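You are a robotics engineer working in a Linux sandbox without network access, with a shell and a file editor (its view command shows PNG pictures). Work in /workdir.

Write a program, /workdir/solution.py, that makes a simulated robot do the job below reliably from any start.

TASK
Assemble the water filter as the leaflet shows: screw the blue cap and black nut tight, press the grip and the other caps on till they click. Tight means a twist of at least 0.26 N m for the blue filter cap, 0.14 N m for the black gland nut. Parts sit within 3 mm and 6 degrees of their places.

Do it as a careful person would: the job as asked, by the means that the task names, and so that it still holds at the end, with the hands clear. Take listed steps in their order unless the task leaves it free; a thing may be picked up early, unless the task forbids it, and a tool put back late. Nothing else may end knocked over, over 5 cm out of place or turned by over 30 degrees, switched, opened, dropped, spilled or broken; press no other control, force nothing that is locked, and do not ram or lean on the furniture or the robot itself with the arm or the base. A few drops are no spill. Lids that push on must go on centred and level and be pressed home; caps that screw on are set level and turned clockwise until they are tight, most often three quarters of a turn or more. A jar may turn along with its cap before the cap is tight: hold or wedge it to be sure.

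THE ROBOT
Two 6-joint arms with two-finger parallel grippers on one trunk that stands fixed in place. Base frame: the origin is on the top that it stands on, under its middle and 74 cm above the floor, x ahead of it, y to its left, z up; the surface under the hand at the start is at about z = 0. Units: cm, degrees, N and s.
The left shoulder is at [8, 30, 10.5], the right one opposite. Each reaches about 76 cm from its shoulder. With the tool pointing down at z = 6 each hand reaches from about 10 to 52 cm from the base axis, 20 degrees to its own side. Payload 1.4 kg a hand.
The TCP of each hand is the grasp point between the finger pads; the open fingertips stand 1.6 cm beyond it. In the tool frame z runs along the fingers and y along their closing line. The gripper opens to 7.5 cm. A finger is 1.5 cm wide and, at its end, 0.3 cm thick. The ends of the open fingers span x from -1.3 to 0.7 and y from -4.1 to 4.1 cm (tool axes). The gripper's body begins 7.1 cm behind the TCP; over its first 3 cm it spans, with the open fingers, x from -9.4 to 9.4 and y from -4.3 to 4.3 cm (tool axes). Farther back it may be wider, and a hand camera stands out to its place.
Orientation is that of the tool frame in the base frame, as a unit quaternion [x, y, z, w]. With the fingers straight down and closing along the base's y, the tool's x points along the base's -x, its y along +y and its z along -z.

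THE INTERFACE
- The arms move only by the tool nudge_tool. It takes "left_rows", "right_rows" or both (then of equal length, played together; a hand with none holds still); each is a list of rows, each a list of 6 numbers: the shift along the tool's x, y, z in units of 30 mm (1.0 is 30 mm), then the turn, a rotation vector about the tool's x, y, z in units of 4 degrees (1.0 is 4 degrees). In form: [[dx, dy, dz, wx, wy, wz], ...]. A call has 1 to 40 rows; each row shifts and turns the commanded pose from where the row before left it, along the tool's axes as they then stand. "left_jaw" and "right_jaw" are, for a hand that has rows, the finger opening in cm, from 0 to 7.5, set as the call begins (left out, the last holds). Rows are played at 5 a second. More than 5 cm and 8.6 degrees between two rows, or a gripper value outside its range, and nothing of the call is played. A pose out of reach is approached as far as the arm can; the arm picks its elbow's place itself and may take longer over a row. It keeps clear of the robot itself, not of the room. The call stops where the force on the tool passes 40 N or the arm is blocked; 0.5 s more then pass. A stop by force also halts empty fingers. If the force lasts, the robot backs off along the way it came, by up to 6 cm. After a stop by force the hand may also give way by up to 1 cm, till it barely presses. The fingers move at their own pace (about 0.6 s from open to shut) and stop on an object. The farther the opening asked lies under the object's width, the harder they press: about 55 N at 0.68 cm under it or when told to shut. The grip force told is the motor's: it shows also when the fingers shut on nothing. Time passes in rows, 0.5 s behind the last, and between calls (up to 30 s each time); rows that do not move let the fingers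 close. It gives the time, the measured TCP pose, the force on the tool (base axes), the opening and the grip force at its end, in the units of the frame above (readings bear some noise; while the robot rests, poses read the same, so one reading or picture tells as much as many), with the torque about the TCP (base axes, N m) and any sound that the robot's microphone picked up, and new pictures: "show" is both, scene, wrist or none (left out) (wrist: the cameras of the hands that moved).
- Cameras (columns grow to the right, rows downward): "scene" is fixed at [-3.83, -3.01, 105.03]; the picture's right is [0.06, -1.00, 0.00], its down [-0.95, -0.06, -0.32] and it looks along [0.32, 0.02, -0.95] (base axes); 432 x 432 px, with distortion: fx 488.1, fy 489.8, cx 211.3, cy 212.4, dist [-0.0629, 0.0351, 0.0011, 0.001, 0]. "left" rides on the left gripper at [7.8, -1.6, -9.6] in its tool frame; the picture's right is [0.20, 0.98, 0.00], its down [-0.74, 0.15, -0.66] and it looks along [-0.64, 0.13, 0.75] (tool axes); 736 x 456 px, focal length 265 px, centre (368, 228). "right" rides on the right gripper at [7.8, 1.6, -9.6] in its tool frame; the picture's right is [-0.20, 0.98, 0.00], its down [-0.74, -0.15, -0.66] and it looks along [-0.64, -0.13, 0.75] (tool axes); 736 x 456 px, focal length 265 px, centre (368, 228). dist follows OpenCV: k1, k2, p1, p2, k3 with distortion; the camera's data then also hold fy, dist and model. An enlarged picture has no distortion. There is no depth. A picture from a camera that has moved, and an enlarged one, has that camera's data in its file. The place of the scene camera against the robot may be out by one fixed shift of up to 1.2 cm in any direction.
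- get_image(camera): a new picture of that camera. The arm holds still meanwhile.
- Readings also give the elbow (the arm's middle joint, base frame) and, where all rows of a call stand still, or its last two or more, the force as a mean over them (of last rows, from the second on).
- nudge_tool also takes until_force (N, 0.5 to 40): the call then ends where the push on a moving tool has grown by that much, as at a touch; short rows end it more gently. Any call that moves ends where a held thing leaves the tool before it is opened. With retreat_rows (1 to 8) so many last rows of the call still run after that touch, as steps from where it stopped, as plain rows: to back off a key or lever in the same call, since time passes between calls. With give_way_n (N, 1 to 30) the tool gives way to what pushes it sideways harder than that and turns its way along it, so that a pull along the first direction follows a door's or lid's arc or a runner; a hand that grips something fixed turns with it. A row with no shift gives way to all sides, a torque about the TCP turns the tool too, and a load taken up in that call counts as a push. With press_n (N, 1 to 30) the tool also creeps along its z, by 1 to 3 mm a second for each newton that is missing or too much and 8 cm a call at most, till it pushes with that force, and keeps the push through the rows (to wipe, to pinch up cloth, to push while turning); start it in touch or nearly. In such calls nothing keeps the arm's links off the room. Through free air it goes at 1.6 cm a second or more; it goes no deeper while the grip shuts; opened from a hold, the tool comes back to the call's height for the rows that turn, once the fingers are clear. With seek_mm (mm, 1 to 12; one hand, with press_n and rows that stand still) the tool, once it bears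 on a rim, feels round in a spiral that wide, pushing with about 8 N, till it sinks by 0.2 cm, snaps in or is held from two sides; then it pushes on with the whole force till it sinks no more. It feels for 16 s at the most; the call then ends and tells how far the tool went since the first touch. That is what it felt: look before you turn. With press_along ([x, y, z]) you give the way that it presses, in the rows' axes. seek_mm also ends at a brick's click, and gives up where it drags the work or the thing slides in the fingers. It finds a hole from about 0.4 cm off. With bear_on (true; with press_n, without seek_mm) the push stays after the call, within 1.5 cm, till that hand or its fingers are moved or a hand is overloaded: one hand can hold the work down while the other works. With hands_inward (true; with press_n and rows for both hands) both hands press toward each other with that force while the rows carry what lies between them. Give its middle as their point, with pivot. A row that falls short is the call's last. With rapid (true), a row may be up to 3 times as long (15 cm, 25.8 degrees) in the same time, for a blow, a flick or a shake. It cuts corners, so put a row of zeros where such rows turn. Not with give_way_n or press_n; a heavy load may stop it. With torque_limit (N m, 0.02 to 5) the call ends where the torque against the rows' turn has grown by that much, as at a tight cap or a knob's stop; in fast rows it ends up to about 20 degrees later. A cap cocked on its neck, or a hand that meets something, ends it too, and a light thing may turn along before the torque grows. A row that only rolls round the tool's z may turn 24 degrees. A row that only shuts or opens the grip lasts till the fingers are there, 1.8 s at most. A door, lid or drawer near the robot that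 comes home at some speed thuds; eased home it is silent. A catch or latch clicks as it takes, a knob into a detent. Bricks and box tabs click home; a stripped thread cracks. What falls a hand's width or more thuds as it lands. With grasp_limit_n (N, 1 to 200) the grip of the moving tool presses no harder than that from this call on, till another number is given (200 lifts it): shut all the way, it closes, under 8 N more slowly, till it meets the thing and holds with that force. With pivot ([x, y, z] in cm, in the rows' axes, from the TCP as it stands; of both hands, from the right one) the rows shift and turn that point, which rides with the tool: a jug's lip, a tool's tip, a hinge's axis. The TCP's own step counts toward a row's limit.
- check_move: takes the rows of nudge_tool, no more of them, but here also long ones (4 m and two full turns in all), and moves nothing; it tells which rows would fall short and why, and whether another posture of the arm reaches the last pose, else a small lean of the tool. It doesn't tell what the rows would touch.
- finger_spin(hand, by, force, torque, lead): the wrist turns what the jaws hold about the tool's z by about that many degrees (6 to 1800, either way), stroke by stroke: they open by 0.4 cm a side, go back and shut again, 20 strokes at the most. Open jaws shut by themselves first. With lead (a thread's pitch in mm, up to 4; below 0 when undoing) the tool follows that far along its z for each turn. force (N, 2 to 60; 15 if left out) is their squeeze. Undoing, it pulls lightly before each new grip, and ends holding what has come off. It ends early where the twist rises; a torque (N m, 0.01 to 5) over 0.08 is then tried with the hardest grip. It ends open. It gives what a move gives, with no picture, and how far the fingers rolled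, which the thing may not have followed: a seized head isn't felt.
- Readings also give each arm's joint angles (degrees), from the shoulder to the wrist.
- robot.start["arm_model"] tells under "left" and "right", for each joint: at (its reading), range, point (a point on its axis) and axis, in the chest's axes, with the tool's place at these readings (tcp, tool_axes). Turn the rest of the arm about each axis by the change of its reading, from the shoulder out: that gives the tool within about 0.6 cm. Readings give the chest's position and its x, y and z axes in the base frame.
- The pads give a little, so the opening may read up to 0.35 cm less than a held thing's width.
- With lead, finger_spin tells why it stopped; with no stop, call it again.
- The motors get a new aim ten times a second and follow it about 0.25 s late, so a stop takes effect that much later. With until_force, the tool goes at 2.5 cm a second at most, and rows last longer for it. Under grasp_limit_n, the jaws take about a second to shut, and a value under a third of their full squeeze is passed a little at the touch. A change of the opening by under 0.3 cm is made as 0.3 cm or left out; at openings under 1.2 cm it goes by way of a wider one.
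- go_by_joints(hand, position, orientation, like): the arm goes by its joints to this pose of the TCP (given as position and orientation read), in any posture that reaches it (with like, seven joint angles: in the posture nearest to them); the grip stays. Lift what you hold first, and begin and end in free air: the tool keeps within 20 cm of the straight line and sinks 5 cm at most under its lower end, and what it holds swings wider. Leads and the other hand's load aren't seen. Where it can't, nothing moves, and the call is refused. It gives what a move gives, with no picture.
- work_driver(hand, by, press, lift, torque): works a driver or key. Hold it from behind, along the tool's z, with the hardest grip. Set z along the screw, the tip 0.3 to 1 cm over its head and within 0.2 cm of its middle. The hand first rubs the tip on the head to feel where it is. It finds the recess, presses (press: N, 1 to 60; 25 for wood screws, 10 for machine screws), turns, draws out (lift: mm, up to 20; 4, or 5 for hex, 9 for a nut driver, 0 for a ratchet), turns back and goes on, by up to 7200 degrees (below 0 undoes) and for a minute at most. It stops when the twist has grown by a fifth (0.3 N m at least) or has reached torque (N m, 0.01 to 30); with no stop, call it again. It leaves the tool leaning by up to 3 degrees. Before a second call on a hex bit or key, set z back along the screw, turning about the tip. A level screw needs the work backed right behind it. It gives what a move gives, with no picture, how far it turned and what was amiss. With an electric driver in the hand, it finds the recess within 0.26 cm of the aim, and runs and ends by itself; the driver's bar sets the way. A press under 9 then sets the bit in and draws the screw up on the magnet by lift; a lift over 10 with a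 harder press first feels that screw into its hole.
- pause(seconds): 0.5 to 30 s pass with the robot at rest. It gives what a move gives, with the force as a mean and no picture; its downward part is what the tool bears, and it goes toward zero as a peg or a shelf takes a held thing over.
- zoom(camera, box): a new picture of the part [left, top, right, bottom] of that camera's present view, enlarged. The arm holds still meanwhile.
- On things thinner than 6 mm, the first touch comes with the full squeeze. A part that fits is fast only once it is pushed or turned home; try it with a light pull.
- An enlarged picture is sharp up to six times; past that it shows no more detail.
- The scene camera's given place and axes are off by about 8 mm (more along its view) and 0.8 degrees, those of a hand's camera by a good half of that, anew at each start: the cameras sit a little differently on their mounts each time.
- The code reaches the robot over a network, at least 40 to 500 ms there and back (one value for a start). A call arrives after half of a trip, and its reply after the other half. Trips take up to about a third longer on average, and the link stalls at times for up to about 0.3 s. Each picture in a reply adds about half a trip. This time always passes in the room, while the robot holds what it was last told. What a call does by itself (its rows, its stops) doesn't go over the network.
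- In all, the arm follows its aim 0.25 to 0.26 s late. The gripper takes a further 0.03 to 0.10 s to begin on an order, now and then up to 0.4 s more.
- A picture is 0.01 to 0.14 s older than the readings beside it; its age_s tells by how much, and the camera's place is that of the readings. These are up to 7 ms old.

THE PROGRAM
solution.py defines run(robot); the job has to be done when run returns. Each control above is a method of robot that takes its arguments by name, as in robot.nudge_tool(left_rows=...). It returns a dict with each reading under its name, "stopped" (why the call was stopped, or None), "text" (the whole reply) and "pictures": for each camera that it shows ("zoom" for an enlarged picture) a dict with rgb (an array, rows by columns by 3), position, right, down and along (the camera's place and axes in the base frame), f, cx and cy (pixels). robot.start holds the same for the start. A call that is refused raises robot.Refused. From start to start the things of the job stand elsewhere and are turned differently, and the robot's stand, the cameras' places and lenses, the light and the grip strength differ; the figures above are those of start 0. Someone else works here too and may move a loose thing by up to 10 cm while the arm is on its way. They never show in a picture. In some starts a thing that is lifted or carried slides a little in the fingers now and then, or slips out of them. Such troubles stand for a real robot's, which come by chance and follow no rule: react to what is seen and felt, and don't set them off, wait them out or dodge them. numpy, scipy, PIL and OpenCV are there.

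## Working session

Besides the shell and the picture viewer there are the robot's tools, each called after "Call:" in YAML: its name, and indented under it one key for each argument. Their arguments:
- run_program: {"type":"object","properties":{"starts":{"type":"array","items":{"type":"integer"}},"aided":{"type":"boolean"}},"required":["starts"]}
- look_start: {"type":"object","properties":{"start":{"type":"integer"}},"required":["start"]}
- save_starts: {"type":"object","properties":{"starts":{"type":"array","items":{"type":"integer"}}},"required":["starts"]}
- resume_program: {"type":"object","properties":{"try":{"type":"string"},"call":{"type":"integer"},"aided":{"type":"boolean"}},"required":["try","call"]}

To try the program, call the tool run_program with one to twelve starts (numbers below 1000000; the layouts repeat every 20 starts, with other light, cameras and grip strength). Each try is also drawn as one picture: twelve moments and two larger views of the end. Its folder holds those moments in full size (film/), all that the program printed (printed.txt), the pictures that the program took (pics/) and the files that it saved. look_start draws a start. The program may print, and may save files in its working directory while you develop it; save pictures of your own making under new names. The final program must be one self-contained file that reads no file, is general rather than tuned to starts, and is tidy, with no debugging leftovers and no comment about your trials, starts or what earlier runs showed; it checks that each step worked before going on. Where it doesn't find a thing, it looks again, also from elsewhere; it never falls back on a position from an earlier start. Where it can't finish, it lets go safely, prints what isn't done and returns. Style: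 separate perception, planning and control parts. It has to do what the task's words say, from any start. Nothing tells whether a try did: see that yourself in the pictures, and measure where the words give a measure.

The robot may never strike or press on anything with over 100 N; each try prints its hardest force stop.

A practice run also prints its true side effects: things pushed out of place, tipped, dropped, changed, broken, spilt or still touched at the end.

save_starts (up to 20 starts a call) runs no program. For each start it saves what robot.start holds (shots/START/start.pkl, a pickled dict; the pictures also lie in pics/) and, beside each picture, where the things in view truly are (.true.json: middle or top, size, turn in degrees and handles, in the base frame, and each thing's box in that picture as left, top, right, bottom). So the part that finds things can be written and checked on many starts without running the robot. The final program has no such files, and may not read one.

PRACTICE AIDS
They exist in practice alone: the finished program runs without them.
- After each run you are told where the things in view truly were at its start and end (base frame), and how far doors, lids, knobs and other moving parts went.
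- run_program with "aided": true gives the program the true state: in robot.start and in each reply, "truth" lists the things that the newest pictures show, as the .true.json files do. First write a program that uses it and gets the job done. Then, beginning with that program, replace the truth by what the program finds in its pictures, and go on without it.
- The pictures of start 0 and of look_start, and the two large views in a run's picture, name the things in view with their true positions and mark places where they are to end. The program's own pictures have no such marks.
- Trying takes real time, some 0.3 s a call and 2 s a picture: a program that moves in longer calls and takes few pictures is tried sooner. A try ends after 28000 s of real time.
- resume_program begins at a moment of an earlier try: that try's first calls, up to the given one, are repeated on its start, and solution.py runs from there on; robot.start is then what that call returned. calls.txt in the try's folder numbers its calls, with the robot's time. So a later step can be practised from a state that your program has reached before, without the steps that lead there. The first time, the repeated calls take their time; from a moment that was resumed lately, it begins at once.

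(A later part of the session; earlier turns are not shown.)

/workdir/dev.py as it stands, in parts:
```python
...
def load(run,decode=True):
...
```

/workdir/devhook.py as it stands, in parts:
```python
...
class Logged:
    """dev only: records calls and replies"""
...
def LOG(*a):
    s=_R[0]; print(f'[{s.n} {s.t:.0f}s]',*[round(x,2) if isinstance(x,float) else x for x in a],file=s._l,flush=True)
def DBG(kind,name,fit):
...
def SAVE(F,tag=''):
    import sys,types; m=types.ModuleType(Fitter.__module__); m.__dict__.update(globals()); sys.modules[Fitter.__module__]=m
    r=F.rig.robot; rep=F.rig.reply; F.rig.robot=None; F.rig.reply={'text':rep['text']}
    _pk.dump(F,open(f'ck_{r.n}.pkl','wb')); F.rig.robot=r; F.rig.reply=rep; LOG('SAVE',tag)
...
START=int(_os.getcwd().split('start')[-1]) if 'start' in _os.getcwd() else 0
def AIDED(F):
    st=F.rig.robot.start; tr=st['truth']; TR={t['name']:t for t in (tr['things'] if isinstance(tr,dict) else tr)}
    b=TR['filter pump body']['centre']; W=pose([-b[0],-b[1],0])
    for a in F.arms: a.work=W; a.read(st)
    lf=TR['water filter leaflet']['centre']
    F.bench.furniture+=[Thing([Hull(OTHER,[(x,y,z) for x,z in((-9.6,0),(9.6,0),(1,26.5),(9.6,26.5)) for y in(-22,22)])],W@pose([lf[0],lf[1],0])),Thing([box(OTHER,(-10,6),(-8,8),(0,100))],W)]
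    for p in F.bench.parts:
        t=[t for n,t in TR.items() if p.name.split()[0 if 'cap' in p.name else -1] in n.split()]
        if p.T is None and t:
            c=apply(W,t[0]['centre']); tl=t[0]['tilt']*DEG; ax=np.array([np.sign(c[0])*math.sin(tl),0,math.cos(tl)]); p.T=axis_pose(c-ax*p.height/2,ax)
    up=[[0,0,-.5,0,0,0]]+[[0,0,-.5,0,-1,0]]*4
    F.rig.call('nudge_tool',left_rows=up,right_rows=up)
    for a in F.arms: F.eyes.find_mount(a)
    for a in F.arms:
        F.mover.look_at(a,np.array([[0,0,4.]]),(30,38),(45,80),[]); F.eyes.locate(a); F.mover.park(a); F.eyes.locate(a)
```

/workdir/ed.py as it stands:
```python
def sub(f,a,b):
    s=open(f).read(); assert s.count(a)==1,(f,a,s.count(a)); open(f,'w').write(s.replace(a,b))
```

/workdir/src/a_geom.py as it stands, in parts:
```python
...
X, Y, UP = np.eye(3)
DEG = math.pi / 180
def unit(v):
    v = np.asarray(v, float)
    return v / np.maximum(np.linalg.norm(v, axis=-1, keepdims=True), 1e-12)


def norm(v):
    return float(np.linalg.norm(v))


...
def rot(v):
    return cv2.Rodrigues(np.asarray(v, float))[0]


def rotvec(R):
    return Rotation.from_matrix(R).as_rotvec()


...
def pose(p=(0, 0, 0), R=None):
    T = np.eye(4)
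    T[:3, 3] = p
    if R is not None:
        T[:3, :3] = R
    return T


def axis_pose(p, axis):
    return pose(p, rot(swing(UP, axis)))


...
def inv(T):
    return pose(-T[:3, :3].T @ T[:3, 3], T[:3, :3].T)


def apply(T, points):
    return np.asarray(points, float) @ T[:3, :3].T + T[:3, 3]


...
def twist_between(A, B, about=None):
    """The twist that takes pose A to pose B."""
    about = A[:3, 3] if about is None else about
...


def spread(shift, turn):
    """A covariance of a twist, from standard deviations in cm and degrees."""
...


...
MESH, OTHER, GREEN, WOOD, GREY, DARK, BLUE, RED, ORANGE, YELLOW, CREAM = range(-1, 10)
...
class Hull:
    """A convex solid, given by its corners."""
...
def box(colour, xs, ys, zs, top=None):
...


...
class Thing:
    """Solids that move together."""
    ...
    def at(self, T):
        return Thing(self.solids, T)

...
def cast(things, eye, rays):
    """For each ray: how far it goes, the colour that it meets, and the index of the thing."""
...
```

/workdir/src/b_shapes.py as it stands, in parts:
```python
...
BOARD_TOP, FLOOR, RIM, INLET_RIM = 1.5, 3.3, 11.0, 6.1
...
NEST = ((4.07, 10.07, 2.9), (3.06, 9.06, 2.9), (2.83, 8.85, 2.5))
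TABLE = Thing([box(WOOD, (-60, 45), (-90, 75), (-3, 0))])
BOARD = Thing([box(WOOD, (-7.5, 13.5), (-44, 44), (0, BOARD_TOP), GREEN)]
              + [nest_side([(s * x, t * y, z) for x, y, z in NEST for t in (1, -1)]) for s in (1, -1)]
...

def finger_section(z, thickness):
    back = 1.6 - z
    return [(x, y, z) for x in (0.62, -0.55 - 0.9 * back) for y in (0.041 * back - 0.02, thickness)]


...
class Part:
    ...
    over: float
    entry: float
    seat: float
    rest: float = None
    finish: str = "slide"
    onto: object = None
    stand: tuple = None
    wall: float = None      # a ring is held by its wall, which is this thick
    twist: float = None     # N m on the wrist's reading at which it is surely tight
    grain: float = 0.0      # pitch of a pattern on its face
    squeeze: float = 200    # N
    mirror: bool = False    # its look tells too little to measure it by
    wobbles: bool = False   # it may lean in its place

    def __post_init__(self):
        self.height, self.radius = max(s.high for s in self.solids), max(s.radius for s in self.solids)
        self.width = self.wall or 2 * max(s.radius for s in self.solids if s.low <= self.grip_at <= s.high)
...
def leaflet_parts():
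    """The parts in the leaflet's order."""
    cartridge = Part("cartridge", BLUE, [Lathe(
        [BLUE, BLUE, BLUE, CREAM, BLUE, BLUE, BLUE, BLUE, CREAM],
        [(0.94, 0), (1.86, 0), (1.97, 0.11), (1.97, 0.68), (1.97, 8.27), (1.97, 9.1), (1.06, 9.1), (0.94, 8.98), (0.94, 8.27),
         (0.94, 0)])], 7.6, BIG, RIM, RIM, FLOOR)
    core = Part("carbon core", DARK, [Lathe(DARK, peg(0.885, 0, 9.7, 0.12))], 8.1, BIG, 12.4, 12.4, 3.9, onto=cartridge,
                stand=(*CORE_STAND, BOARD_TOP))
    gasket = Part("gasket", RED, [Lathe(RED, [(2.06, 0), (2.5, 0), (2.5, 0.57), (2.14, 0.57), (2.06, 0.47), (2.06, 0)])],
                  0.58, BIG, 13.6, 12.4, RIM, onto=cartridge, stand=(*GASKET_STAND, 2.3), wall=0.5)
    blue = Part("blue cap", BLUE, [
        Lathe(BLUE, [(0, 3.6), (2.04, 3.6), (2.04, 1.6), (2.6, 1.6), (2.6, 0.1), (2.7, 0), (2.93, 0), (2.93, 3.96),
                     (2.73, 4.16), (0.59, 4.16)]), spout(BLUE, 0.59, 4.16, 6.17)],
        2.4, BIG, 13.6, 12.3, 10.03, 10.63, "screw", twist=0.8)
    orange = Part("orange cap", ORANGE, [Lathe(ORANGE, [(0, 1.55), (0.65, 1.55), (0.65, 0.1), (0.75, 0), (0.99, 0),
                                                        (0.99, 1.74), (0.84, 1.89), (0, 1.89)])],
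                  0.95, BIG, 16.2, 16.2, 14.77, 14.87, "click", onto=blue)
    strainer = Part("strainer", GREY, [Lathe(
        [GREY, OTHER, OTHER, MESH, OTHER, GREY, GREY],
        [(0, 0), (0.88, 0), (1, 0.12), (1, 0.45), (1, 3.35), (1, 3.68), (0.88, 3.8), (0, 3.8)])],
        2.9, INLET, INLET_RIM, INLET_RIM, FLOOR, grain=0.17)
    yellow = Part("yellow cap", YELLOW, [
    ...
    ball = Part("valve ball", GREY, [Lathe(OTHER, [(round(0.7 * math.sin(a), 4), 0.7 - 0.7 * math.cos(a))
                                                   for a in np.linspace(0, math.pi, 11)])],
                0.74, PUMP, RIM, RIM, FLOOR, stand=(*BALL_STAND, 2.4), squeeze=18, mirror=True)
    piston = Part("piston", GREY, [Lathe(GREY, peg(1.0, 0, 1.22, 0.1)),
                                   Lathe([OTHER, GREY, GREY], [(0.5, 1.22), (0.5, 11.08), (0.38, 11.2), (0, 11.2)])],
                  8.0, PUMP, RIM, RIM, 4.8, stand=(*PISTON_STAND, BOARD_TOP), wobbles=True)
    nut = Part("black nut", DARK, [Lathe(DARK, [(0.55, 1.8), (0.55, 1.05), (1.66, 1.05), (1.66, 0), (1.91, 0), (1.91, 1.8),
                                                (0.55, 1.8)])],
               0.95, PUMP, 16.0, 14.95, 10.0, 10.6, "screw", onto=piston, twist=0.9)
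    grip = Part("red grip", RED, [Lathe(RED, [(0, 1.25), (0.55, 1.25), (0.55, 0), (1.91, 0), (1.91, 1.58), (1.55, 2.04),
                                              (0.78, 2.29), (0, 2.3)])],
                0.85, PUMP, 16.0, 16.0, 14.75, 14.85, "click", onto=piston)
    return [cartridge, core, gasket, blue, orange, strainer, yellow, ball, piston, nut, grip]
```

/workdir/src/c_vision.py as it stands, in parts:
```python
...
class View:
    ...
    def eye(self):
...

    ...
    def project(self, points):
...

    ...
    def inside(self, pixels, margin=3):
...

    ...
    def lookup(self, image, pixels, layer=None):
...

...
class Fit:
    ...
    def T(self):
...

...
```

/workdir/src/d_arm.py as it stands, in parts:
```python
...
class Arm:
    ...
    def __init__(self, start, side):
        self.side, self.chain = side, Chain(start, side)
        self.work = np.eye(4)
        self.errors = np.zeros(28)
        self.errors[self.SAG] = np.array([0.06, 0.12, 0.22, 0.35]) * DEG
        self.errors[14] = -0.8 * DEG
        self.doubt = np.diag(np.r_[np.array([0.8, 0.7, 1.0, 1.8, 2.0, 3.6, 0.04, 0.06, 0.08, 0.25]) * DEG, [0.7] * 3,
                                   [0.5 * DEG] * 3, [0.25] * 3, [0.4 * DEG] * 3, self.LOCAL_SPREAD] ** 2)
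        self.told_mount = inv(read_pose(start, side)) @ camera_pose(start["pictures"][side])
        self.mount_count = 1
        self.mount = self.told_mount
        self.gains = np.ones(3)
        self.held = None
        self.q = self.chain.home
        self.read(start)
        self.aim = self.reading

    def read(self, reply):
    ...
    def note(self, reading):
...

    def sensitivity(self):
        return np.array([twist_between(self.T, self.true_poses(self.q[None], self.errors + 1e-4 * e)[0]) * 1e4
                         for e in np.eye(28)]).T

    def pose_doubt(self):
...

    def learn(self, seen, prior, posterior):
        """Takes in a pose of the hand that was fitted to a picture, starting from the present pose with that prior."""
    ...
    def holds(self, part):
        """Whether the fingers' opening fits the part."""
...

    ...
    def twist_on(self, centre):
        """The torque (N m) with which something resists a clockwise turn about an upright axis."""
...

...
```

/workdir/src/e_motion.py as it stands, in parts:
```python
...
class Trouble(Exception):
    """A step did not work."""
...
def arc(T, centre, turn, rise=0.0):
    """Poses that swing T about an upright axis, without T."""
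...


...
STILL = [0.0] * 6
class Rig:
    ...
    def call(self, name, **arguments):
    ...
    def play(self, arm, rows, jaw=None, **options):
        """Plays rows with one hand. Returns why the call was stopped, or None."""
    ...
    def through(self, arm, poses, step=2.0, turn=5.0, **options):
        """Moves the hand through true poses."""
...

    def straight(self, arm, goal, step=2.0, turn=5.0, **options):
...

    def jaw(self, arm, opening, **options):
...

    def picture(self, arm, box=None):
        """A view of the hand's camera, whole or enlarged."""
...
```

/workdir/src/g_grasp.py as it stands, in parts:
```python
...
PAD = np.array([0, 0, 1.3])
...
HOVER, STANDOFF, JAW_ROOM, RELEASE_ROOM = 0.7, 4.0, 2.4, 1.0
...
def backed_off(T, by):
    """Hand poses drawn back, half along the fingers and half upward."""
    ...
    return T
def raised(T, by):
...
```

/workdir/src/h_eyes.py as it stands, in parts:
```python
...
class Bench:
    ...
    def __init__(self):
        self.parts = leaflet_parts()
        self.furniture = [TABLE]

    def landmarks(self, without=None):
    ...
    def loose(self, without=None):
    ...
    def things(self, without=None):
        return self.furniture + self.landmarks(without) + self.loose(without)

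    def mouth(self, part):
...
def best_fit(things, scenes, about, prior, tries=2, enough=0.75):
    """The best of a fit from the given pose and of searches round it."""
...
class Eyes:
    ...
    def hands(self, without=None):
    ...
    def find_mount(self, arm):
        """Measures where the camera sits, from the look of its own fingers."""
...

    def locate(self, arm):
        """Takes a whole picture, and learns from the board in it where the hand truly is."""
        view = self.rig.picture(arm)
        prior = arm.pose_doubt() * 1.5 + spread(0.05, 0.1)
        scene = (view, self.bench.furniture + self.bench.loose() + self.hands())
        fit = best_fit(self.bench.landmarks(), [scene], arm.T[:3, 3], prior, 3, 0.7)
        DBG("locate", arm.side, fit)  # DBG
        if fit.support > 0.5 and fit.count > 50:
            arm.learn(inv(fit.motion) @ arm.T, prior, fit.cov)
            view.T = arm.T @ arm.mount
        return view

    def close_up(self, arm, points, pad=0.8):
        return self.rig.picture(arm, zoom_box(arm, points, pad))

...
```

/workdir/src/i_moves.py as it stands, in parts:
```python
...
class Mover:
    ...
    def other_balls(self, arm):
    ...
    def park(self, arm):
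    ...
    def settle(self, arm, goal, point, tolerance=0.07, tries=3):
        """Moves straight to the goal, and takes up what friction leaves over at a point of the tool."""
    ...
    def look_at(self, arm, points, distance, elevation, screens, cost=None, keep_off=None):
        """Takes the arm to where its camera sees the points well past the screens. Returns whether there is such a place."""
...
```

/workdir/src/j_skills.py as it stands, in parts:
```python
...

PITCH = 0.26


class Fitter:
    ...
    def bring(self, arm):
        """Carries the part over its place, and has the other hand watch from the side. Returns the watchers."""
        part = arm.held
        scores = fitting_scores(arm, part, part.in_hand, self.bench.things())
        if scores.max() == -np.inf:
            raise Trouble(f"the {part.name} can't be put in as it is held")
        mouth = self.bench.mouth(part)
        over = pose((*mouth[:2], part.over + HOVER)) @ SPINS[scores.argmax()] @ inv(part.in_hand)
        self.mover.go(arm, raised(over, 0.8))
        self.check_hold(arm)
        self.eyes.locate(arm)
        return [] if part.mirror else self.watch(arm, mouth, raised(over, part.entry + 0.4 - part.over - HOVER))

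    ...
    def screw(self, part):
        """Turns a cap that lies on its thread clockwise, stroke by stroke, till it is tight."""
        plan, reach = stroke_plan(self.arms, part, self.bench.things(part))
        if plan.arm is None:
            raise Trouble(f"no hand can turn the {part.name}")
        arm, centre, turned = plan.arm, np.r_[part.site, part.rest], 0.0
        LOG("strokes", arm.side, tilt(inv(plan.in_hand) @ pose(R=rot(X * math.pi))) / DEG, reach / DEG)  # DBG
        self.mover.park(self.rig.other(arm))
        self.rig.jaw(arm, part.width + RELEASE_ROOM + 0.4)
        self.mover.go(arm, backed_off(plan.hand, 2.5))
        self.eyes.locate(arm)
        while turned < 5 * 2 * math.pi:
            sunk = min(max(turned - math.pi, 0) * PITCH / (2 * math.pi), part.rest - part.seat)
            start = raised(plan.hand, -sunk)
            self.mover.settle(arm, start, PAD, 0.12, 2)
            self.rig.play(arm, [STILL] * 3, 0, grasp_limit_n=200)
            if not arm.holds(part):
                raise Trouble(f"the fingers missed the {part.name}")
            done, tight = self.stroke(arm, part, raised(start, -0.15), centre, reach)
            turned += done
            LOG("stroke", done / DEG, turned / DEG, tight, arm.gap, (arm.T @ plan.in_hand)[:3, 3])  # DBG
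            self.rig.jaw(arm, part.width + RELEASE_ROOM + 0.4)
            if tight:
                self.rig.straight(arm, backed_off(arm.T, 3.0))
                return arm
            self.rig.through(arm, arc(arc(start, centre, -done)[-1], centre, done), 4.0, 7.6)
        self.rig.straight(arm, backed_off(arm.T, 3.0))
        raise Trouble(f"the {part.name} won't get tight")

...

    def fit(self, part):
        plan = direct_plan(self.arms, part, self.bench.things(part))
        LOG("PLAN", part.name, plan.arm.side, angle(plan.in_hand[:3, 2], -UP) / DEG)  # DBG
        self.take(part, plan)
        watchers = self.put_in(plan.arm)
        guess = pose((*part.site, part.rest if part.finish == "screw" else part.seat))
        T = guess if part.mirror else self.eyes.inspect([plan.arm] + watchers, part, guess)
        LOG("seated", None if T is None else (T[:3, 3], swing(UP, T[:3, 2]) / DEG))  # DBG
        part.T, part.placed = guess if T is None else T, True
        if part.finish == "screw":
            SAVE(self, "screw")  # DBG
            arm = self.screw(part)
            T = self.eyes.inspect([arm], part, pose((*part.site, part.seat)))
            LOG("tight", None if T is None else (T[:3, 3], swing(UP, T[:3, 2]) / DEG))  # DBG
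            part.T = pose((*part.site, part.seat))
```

```bash
cd /workdir && python - <<'E'
from ed import sub
f='src/j_skills.py'
s=open(f).read()
a=s.index('        while turned < 5 * 2 * math.pi:'); b=s.index('    def fit(self, part):')
s=s[:a]+'''        stalls = 0
        for count in range(math.ceil(4.5 * 2 * math.pi / reach)):
            sunk = min(max(turned - math.pi, 0) * LEAD, part.rest - part.seat)
            start = raised(plan.hand, -sunk)
            self.mover.settle(arm, start, PAD, 0.12, 2)
            self.rig.play(arm, [STILL] * 3, 0, grasp_limit_n=200)
            held = arm.holds(part)
            done, twist = self.stroke(arm, part, raised(start, -0.15), centre, reach) if held else (0.0, 0.0)
            turned, stalls = turned + done, stalls + (done < reach / 2)
            LOG("stroke", done / DEG, turned / DEG, twist, arm.gap, (arm.T @ plan.in_hand)[:3, 3])  # DBG
            self.rig.jaw(arm, part.width + RELEASE_ROOM + 0.4)
            if twist > part.twist + TWIST_NOISE or stalls > 2 or not held:
                break
            if count == 0:
                self.eyes.locate(arm)
            self.rig.through(arm, arc(arc(start, centre, -done)[-1], centre, done), 4.0, 7.6)
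        self.rig.straight(arm, backed_off(arm.T, 2.5))
        if twist <= part.twist + TWIST_NOISE:
            raise Trouble(f"the {part.name} didn't get tight")
        return arm

    def stroke(self, arm, part, start, centre, reach):
        """One clockwise stroke. Returns how far the hand turned, and the twist that the cap then bore at rest."""
        def progress():
            return (twist_between(arm.T, start)[5] + 20 * DEG) % (2 * math.pi) - 20 * DEG

        def way(begin, end):
            return arc(arc(start, centre, -begin, -begin * LEAD)[-1], centre, begin - end, (begin - end) * LEAD)

        stopped = self.rig.through(arm, way(0, reach), 2.0, 6.0, bearing=True, torque_limit=0.2)
        aim, twist = progress(), 0.0
        LOG("   turn", aim / DEG, arm.twist_on(centre), arm.force, bool(stopped))  # DBG
        for _ in range(6 if stopped else 0):
            if twist > part.twist + 2 * TWIST_NOISE or aim > reach:
                break
            stopped = self.rig.through(arm, way(aim, aim + 2.5 * DEG), bearing=True)
            aim, twist = aim + 2.5 * DEG, max(twist, arm.twist_on(centre))
            LOG("   tighten", aim / DEG, progress() / DEG, arm.twist_on(centre), arm.force, stopped)  # DBG
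            if stopped:
                break
        self.rig.through(arm, [arm.T], bearing=True)
        return progress(), twist

'''+s[b:]
s=s.replace('PITCH = 0.26\n','LEAD = 0.26 / (2 * math.pi)   # of both threads, cm for each radian\nTWIST_NOISE = 0.18            # N m that the joints\' friction may add to the reading\n')
open(f,'w').write(s)
sub('src/b_shapes.py','"screw", twist=0.8)','"screw", twist=0.26)')
sub('src/b_shapes.py','twist=0.9)','twist=0.14)')
sub('src/b_shapes.py','# N m on the wrist\'s reading at which it is surely tight','# N m at which it is tight')
sub('src/b_shapes.py','''        [BLUE, BLUE, BLUE, CREAM, BLUE, BLUE, BLUE, BLUE, CREAM],
        [(0.94, 0), (1.86, 0), (1.97, 0.11), (1.97, 0.68), (1.97, 8.27), (1.97, 9.1), (1.06, 9.1), (0.94, 8.98), (0.94, 8.27),
         (0.94, 0)])]''','''        [BLUE, BLUE, BLUE, CREAM, BLUE, BLUE, BLUE, BLUE, CREAM, BLUE],
        [(0, 0), (1.86, 0), (1.97, 0.11), (1.97, 0.68), (1.97, 8.27), (1.97, 9.1), (1.06, 9.1), (0.94, 8.98), (0.94, 8.27),
         (0.94, 0.6), (0, 0.6)])]''')
sub('src/b_shapes.py','''TABLE = Thing([box(WOOD, (-60, 45), (-90, 75), (-3, 0))])
''','')
sub('src/b_shapes.py','''

def finger_section''','''LEAFLET = Thing([Hull(GREY, [(x, y, z) for x, z in ((0, 0), (10.6, 26.5), (19.3, 0)) for y in (-21, 21)])])

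# In the base frame: the table, the camera's post, and where a leaflet that hasn't been seen yet may stand.
TABLE = Thing([box(WOOD, (-25, 80), (-95, 75), (-3, 0))])
POST = Thing([box(OTHER, (-10, 6), (-8, 8), (0, 100))])
BACK_OF_TABLE = Thing([Hull(OTHER, [(x, y, z) for x, z in ((43, 0), (53, 27), (80, 27), (80, 0)) for y in (-50, 40)])])


def finger_section''')
f='src/h_eyes.py'
sub(f,'''        self.furniture = [TABLE]
''','''        self.base = np.eye(4)
        self.leaflet = None
        self.board_found = False
        self.unknown_height = 13.0

    @property
    def furniture(self):
        return [TABLE.at(self.base), POST.at(self.base)] + ([] if self.leaflet is None else [LEAFLET.at(self.leaflet)])
''')
sub(f,'''        return self.furniture + self.landmarks(without) + self.loose(without)
''','''        return self.furniture + (self.landmarks(without) + self.loose(without) if self.board_found else [])

    def obstacles(self, without=None):
        """The things, and the room that things not yet found may take up."""
        unknown = [BACK_OF_TABLE.at(self.base)] if self.leaflet is None else []
        if self.unknown_height:
            unknown.append(Thing([box(OTHER, (12, 80), (-90, 70), (0, self.unknown_height))], self.base))
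        return self.things(without) + unknown
''')
s=open(f).read(); a=s.index('    def locate(self, arm):'); b=s.index('    def close_up')
s=s[:a]+'''    def board_fit(self, arm, view, tries):
        prior = arm.pose_doubt() * 1.5 + spread(0.05, 0.1)
        scene = (view, self.bench.furniture + self.bench.loose() + self.hands())
        return best_fit(self.bench.landmarks(), [scene], arm.T[:3, 3], prior, tries, 0.7)

    def locate(self, arm, tries=3):
        """Takes a whole picture, and learns from the board in it where the hand truly is."""
        view = self.rig.picture(arm)
        fit = self.board_fit(arm, view, tries)
        DBG("locate", arm.side, fit)  # DBG
        arm.located = fit.support > 0.5 and fit.count > 50
        if arm.located:
            arm.learn(inv(fit.motion) @ arm.T, fit.prior, fit.cov)
            view.T = arm.T @ arm.mount
        return view

'''+s[b:]
open(f,'w').write(s)
sub('src/d_arm.py','''        self.held = None
''','''        self.held, self.located = None, False
''')
sub('src/d_arm.py','''    def sensitivity(self):''','''    def set_work(self, base, shift, turn):
        """Takes a new guess of the base's pose in the work frame, and how far (cm, degrees) it may be off."""
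        self.work = base
        self.doubt[self.BASE, self.BASE] += spread((shift, shift, 0), (0, 0, turn))
        self.note(self.reading)

    def sensitivity(self):''')
f='src/i_moves.py'
s=open(f).read().replace('self.bench.things()','self.bench.obstacles()'); open(f,'w').write(s)
f='src/j_skills.py'
s=open(f).read().replace('part.in_hand, self.bench.things())','part.in_hand, self.bench.obstacles())').replace('part, self.bench.things(part))','part, self.bench.obstacles(part))'); open(f,'w').write(s)
E
git -C /workdir status >/dev/null 2>&1 || (git init -q . 2>/dev/null; printf 'runs\nshots\nv\nstart0\n__pycache__\n' > .gitignore); git add -A >/dev/null 2>&1; git -c user.name=a -c user.email=a@b commit -qm wip 2>&1 | tail -1
cat > src/k_find.py <<'E'
from src.j_skills import *  # DEV
# =====================================================================================================================
# PERCEPTION: finding the board, the leaflet and the parts
# =====================================================================================================================

def grid(xs, ys, z):
    return np.stack([*np.meshgrid(xs, ys), np.full((len(ys), len(xs)), float(z))], axis=-1)


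def shown(view, points, screens):
    """The pixels of points, and whether the view shows each past the screens."""
    pixels, far = view.project(points), np.linalg.norm(points - view.eye, axis=-1)
    seen = view.inside(pixels) & ((points - view.eye) @ view.T[:3, 2] > 3)
    seen[seen] = cast(screens, view.eye, unit(points[seen] - view.eye))[0] > far[seen] - 0.2
    return pixels, seen


def board_guess(scenes):
    """The pose of the work frame, but for half a turn, at which the board covers the green in these views."""
    xs, ys = np.arange(0, 75.0), np.arange(-85, 75.0)
    points = grid(xs, ys, BOARD_TOP)
    green = np.zeros(points.shape[:2], np.float32)
    for view, screens in scenes:
        pixels, seen = shown(view, points, screens)
        r, g, b = np.moveaxis(view.lookup(cv2.blur(view.rgb, (3, 3)), pixels) + 10.0, -1, 0)
        greenness = np.minimum(g - r, 2 * g - r - b + 0.5 * (g - r)) / (r + g + b)
        green += seen * np.clip(greenness / 0.025, -1, 1) / (1 + (np.linalg.norm(points - view.eye, axis=-1) / 55) ** 4)
    best, offsets = (-np.inf, None), grid(np.arange(-52, 53.0), np.arange(-52, 53.0), 0)
    for yaw in np.arange(-90, 90, 2) * DEG:
        beyond = (np.abs(offsets @ rot(UP * yaw)) - (10.5, 44, 9)).max(-1)
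        match = cv2.filter2D(green, -1, np.float32(np.where(beyond < 0, 1, -0.6 * (beyond < 6))), borderType=cv2.BORDER_CONSTANT)
        middle = points[np.unravel_index(match.argmax(), match.shape)] * (1, 1, 0)
        best = max(best, (match.max(), pose(middle, rot(UP * yaw))), key=lambda pair: pair[0])
    return best[1]


class Finder:
    SURVEY = ((24, 14), (46, 10), (46, 38), (26, 48))

    def __init__(self, rig, bench, eyes, mover):
        self.rig, self.bench, self.eyes, self.mover = rig, bench, eyes, mover
        self.arms = list(rig.arms.values())

    def overlook(self, arm, x, y, distance=(30, 40)):
        """Brings the camera over a place on the arm's own side of the table."""
        target = apply(self.bench.base, [(x, y if arm.side == "left" else -y, 0)])
        return self.mover.look_at(arm, target, distance, (58, 88), [])

    def find_board(self):
        for x, y in ((34, 12), (30, 6), (38, 18)):
            for arm in self.arms:
                self.overlook(arm, x, y, (34, 44))
            views = [self.rig.picture(arm) for arm in self.arms]
            middle = board_guess([(view, self.eyes.hands()) for view in views])
            LOG("board", middle[:3, 3], rotvec(middle[:3, :3]) / DEG)  # DBG
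            start, fits = self.bench.base, []
            guesses = [pose((3, 0, 0)) @ inv(middle @ pose(R=rot(UP * flip))) @ start for flip in (0, math.pi)]
            for base in guesses:
                self.set_base(base, 0 if fits else 1.5)
                for arm, view in zip(self.arms, views):
                    view.T = arm.T @ arm.mount
                fits.append(sum(self.eyes.board_fit(arm, view, 4).score for arm, view in zip(self.arms, views)))
            LOG("flips", fits)  # DBG
            self.set_base(guesses[np.argmax(fits)], 0)
            for arm in self.arms:
                self.eyes.locate(arm, 8)
            if all(arm.located for arm in self.arms):
                self.bench.board_found = True
                return
        raise Trouble("the board with the pump body can't be found")

    def set_base(self, base, doubt):
        self.bench.base = base
        for arm in self.arms:
            arm.set_work(base, doubt, doubt)

    def survey(self, places):
        """Views of the table from above, with what stands in their way."""
        scenes = []
        for x, y in places:
            for arm in self.arms:
                if self.overlook(arm, x, y):
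                    scenes.append((self.eyes.locate(arm), self.eyes.hands()))
        return scenes
E
python - <<'E'
f='/workdir/devhook.py'
s=open(f).read(); s=s[:s.index('def AIDED')]
s+='''def TRUTH():
    import json; T={}
    for k in range(3):
      for c in ('scene','left','right'):
        fn=f'/workdir/shots/{START%20+20*k}/pics/000_{c}.true.json'
        if _os.path.exists(fn):
            for t in json.load(open(fn))['things']: T.setdefault(t['name'],t)
    return T
def TRUE(p):
    t=[t for n,t in TRUTH().items() if p.name.split()[0 if 'cap' in p.name else -1] in n.split()]
    return t[0] if t else None
def WAKE(F):
    up=[[0,0,-.5,0,0,0]]+[[0,0,-.5,0,-1,0]]*4
    F.rig.call('nudge_tool',left_rows=up,right_rows=up)
    for a in F.arms: F.eyes.find_mount(a)
def AIDED(F):
    TR=TRUTH(); b=TR['filter pump body']['centre']; W=pose([-b[0],-b[1],0]); F.bench.base=W; F.bench.board_found=True; F.bench.unknown_height=0
    for a in F.arms: a.set_work(W,0,0)
    lf=TR['water filter leaflet']; F.bench.leaflet=W@pose([*lf['centre'][:2],0],rot(UP*(lf['yaw']+90)*DEG))@pose([-9.65,0,0])
    for p in F.bench.parts:
        t=TRUE(p)
        if p.T is None and t:
            c=apply(W,t['centre']); tl=t['tilt']*DEG; ax=np.array([np.sign(c[0])*math.sin(tl),0,math.cos(tl)]); p.T=axis_pose(c-ax*p.height/2,ax)
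    WAKE(F)
    for a in F.arms:
        F.mover.look_at(a,np.array([[0,0,4.]]),(30,38),(45,80),[]); F.eyes.locate(a); F.mover.park(a); F.eyes.locate(a)
def KEEP(tag,scenes,F):
    sol=lambda t:[(type(x).__name__,vars(x)) for x in t.solids]
    with open('survey.stream','ab') as f: _pk.dump((tag,F.bench.base,[(cv2.imencode('.png',v.rgb)[1],v.f,v.centre,v.T,[(sol(t),t.T) for t in o],side,balls) for v,o,side,balls in scenes]),f)
'''
open(f,'w').write(s)
E
cat > m4.py <<'E'
def collect(F):
    Logged.limit=700; WAKE(F); D=Finder(F.rig,F.bench,F.eyes,F.mover); D.find_board()
    b=TRUTH()['filter pump body']['centre']; LOG('BOARD',inv(F.bench.base)[:3,3],b,[a.errors[a.BASE]*[1,1,1,57,57,57] for a in F.arms])
    for x,y in D.SURVEY:
        for a in F.arms:
            if D.overlook(a,x,y): v=F.eyes.locate(a); KEEP('survey',[(v,F.eyes.hands(),a.side,F.mover.other_balls(a))],F)
            else: LOG('NOVIEW',x,y,a.side)
    for p in F.bench.parts:
        t=TRUE(p)
        if p.T is None and t:
            c=np.array(t['centre'])-[b[0],b[1],0]; a=F.arms[0 if t['centre'][1]>0 else 1]; r=math.hypot(p.radius,p.height/2)+1.5; first=None
            for k in range(2 if t['tilt']>4 else 1):
                cost=None if first is None else (lambda e:6*np.maximum(unit(e-c)@first-.75,0)/.25)
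                if F.mover.look_at(a,c[None],(24,36),(40,75),F.bench.things(),cost):
                    F.eyes.locate(a); v=F.eyes.close_up(a,c[None],r); first=unit(v.eye-c); KEEP(p.name,[(v,F.eyes.hands(),a.side,None)],F)
                else: LOG('NOLOOK',p.name)
def run(robot):
    F=Fitter(Logged(robot)); P=F.bench.parts
    if START>=100: return collect(F)
    Logged.limit=1100; Logged.most=330
    AIDED(F)
    for k in ([7,8,9,10] if START<60 else [3,4]): SAVE(F,P[k].name); F.fit(P[k])
E
python build.py m4.py && python -c "import solution"
```

```text
bash: line 241: git: command not found
```

Call:
save_starts:
  starts: [20,21,22,23,24,25,26,27,28,29,30,31,32,33,34,35,36,37,38,39]

```text
shots/20: start.pkl, pics/000_scene.true.json, pics/000_right.true.json, pics/000_left.true.json
shots/21: start.pkl, pics/000_scene.true.json, pics/000_right.true.json, pics/000_left.true.json
shots/22: start.pkl, pics/000_scene.true.json, pics/000_right.true.json, pics/000_left.true.json
shots/23: start.pkl, pics/000_scene.true.json, pics/000_right.true.json, pics/000_left.true.json
shots/24: start.pkl, pics/000_scene.true.json, pics/000_right.true.json, pics/000_left.true.json
shots/25: start.pkl, pics/000_scene.true.json, pics/000_right.true.json, pics/000_left.true.json
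shots/26: start.pkl, pics/000_scene.true.json, pics/000_right.true.json, pics/000_left.true.json
shots/27: start.pkl, pics/000_scene.true.json, pics/000_right.true.json, pics/000_left.true.json
shots/28: start.pkl, pics/000_scene.true.json, pics/000_right.true.json, pics/000_left.true.json
shots/29: start.pkl, pics/000_scene.true.json, pics/000_right.true.json, pics/000_left.true.json
shots/30: start.pkl, pics/000_scene.true.json, pics/000_right.true.json, pics/000_left.true.json
shots/31: start.pkl, pics/000_scene.true.json, pics/000_right.true.json, pics/000_left.true.json
shots/32: start.pkl, pics/000_scene.true.json, pics/000_right.true.json, pics/000_left.true.json
shots/33: start.pkl, pics/000_scene.true.json, pics/000_right.true.json, pics/000_left.true.json
shots/34: start.pkl, pics/000_scene.true.json, pics/000_right.true.json, pics/000_left.true.json
shots/35: start.pkl, pics/000_scene.true.json, pics/000_right.true.json, pics/000_left.true.json
shots/36: start.pkl, pics/000_scene.true.json, pics/000_right.true.json, pics/000_left.true.json
shots/37: start.pkl, pics/000_scene.true.json, pics/000_right.true.json, pics/000_left.true.json
shots/38: start.pkl, pics/000_scene.true.json, pics/000_right.true.json, pics/000_left.true.json
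shots/39: start.pkl, pics/000_scene.true.json, pics/000_right.true.json, pics/000_left.true.json
```

```bash
cd /workdir && rm -rf .git .gitignore; mkdir -p bak && cp -r src bak/src_0112 && cat > tr.py <<'E'
import json,os
def truth(s):
    T={}
    for k in (0,20):
        for c in ('scene','left','right'):
            for t in json.load(open(f'/workdir/shots/{s%20+k}/pics/000_{c}.true.json'))['things']: T.setdefault(t['name'],t)
    return T
E
python - <<'E'
from tr import truth
allN=set(truth(1))
for s in range(20):
    T=truth(s); print(s,'missing',[n for n in allN-set(T)], [(n.split()[0],t['centre'],t['tilt']) for n,t in T.items() if t.get('tilt',0)>3])
E
```

```text
0 missing ['green hiking shorts'] [('red', [48.6, 20.2, 2.0], 36)]
1 missing [] []
2 missing ['water filter leaflet'] [('red', [24.6, 23.1, 1.9], 28)]
3 missing [] [('cream', [51.4, -12.5, 4.3], 51), ('blue', [24.0, -29.9, 3.9], 21), ('yellow', [49.4, 32.8, 2.7], 28)]
4 missing ['green hiking shorts'] [('black', [25.3, -4.5, 1.9], 38)]
5 missing ['green hiking shorts'] []
6 missing ['green hiking shorts'] [('orange', [48.4, -44.6, 1.0], 90), ('black', [24.9, 2.4, 1.7], 30)]
7 missing ['steel valve ball'] [('yellow', [53.6, 34.6, 1.6], 128)]
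8 missing ['mesh strainer', 'green hiking shorts'] []
9 missing ['green hiking shorts'] []
10 missing ['green hiking shorts'] [('blue', [18.5, -36.6, 3.8], 18), ('orange', [47.3, -41.0, 1.0], 180)]
11 missing ['green hiking shorts'] [('blue', [24.2, -10.9, 4.0], 23), ('yellow', [31.7, 44.4, 1.6], 128)]
12 missing [] []
13 missing ['steel valve ball'] []
14 missing ['steel valve ball', 'green hiking shorts'] []
15 missing ['pump piston', 'green hiking shorts'] [('blue', [16.5, -41.9, 2.7], 140)]
16 missing ['green hiking shorts'] [('black', [24.8, 5.3, 1.7], 30), ('red', [25.1, 23.7, 2.0], 37)]
17 missing ['water filter leaflet'] [('cream', [50.7, -16.2, 4.6], 43), ('blue', [24.4, -39.5, 4.0], 24)]
18 missing ['green hiking shorts'] [('blue', [24.3, -12.7, 4.0], 24), ('black', [48.5, 14.4, 1.8], 34)]
19 missing [] [('blue', [24.3, -26.2, 4.0], 24)]
```

Call:
run_program:
  starts: [100,102,103]

```text
start 100: the program ran to its end; ended at 48 s after 50 calls; force stops 0; side effects: none; picture: runs/021_start100/film.png
truly, at the start (base frame, cm): cream ceramic cartridge middle [49.4, -0.1, 4.6], turned -33.0 degrees; black carbon core middle [42.8, -32.0, 6.4], turned -90.0 degrees; red gasket middle [30.8, -23.0, 2.6], turned -90.0 degrees; mesh strainer middle [22.3, 26.1, 1.9], turned 99.0 degrees; steel valve ball middle [29.8, 10.0, 3.1], turned -90.0 degrees; pump piston middle [42.8, 11.0, 7.1], turned -90.0 degrees; blue filter cap middle [22.6, -22.1, 3.1], turned -160.0 degrees; orange dust cap middle [52.7, -30.5, 1.0], turned 100.0 degrees; yellow inlet cap middle [40.1, 34.0, 3.6], turned -39.0 degrees; black gland nut middle [50.8, 31.3, 0.9], turned -83.0 degrees; red palm grip middle [48.6, 20.2, 2.0], turned -18.0 degrees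; filter pump body middle [33.8, -6.0, 6.3], turned -90.0 degrees; water filter board middle [36.8, -6.0, 1.8], turned -90.0 degrees; water filter leaflet middle [63.6, -6.2, 13.3], turned -89.0 degrees
truly, at the end (base frame, cm): cream ceramic cartridge middle [49.4, -0.1, 4.6], turned -33.0 degrees; black carbon core middle [42.8, -32.0, 6.4], turned -90.0 degrees; red gasket middle [30.8, -23.0, 2.6], turned -90.0 degrees; mesh strainer middle [22.3, 26.1, 1.9], turned 99.0 degrees; steel valve ball middle [29.8, 10.0, 3.1], turned -90.0 degrees; pump piston middle [42.8, 11.0, 7.1], turned -90.0 degrees; blue filter cap middle [22.6, -22.1, 3.1], turned -160.0 degrees; orange dust cap middle [52.7, -30.5, 1.0], turned 100.0 degrees; yellow inlet cap middle [40.1, 34.0, 3.6], turned -39.0 degrees; black gland nut middle [50.8, 31.3, 0.9], turned -83.0 degrees; red palm grip middle [48.6, 20.2, 2.0], turned -18.0 degrees; filter pump body middle [33.8, -6.0, 6.3], turned -90.0 degrees; water filter board middle [36.8, -6.0, 1.8], turned -90.0 degrees; water filter leaflet middle [63.6, -6.2, 13.3], turned -89.0 degrees

start 102: the program ran to its end; ended at 60 s after 50 calls; force stops 0; side effects: none; picture: runs/021_start102/film.png
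truly, at the start (base frame, cm): cream ceramic cartridge middle [50.5, -14.2, 4.6], turned -153.0 degrees; black carbon core middle [42.8, -37.0, 6.4], turned -90.0 degrees; red gasket middle [30.8, -28.0, 2.6], turned -90.0 degrees; mesh strainer middle [45.0, 21.2, 3.4], turned -116.0 degrees; pump piston middle [42.8, 6.0, 7.1], turned -90.0 degrees; blue filter cap middle [29.5, -40.8, 4.6], turned 5.0 degrees; orange dust cap middle [23.5, -43.7, 1.0], turned -153.0 degrees; yellow inlet cap middle [37.0, 28.8, 3.6], turned 96.0 degrees; black gland nut middle [21.7, 1.5, 0.9], turned 70.0 degrees; red palm grip middle [24.6, 23.1, 1.9], turned 33.0 degrees; green hiking shorts middle [22.9, -79.3, 3.3], its own corners (two of the hem, then the upper outer ends) [[18.1, -78.3, 0.1], [18.7, -90.0, 0.1], [29.6, -91.4, 0.5], [32.2, -76.5, 0.3]], the middle of its top edge [25.0, -86.9, 0.1], 19% lying open; filter pump body middle [33.8, -11.0, 6.3], turned -90.0 degrees; water filter board middle [36.8, -11.0, 1.8], turned -90.0 degrees
truly, at the end (base frame, cm): cream ceramic cartridge middle [50.5, -14.2, 4.6], turned -153.0 degrees; black carbon core middle [42.8, -37.0, 6.4], turned -90.0 degrees; red gasket middle [30.8, -28.0, 2.6], turned -90.0 degrees; mesh strainer middle [45.0, 21.2, 3.4], turned -116.0 degrees; pump piston middle [42.8, 6.0, 7.1], turned -90.0 degrees; blue filter cap middle [29.5, -40.8, 4.6], turned 5.0 degrees; orange dust cap middle [23.5, -43.7, 1.0], turned -153.0 degrees; yellow inlet cap middle [37.0, 28.8, 3.6], turned 96.0 degrees; black gland nut middle [21.7, 1.5, 0.9], turned 70.0 degrees; red palm grip middle [24.6, 23.1, 1.9], turned 33.0 degrees; filter pump body middle [33.8, -11.0, 6.3], turned -90.0 degrees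; water filter board middle [36.8, -11.0, 1.8], turned -90.0 degrees; water filter leaflet middle [64.3, -11.0, 13.3], turned -90.0 degrees; green hiking shorts middle [22.9, -79.3, 3.3], its own corners (two of the hem, then the upper outer ends) [[18.1, -78.3, 0.1], [18.7, -90.0, 0.1], [29.6, -91.4, 0.5], [32.2, -76.5, 0.3]], the middle of its top edge [25.0, -86.9, 0.1], 19% lying open

start 103: the program ran to its end; ended at 60 s after 57 calls; force stops 0; side effects: none; picture: runs/021_start103/film.png
truly, at the start (base frame, cm): cream ceramic cartridge middle [51.4, -12.5, 4.3], turned 97.0 degrees; black carbon core middle [42.8, -27.0, 6.4], turned -90.0 degrees; red gasket middle [30.8, -18.0, 2.6], turned -90.0 degrees; mesh strainer middle [35.4, 32.7, 3.4], turned 48.0 degrees; steel valve ball middle [29.8, 15.0, 3.1], turned -90.0 degrees; pump piston middle [42.8, 16.0, 7.1], turned -90.0 degrees; blue filter cap middle [24.0, -29.9, 3.9], turned -35.0 degrees; orange dust cap middle [42.8, -39.8, 2.5], turned -22.0 degrees; yellow inlet cap middle [49.4, 32.8, 2.7], turned 64.0 degrees; black gland nut middle [23.4, 17.6, 0.9], turned 84.0 degrees; red palm grip middle [24.2, 29.7, 1.2], turned 88.0 degrees; filter pump body middle [33.8, -1.0, 6.3], turned -90.0 degrees; water filter board middle [36.8, -1.0, 1.8], turned -90.0 degrees; water filter leaflet middle [63.5, 0.3, 13.3], turned -93.0 degrees
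truly, at the end (base frame, cm): cream ceramic cartridge middle [51.4, -12.5, 4.3], turned 97.0 degrees; black carbon core middle [42.8, -27.0, 6.4], turned -90.0 degrees; red gasket middle [30.8, -18.0, 2.6], turned -90.0 degrees; mesh strainer middle [35.4, 32.7, 3.4], turned 48.0 degrees; steel valve ball middle [29.8, 15.0, 3.1], turned -90.0 degrees; pump piston middle [42.8, 16.0, 7.1], turned -90.0 degrees; blue filter cap middle [24.0, -29.9, 3.9], turned -35.0 degrees; orange dust cap middle [42.8, -39.8, 2.5], turned -22.0 degrees; yellow inlet cap middle [49.4, 32.8, 2.7], turned 64.0 degrees; black gland nut middle [23.4, 17.6, 0.9], turned 84.0 degrees; red palm grip middle [24.2, 29.7, 1.2], turned 88.0 degrees; filter pump body middle [33.8, -1.0, 6.3], turned -90.0 degrees; water filter board middle [36.8, -1.0, 1.8], turned -90.0 degrees; water filter leaflet middle [63.5, 0.3, 13.3], turned -93.0 degrees
```

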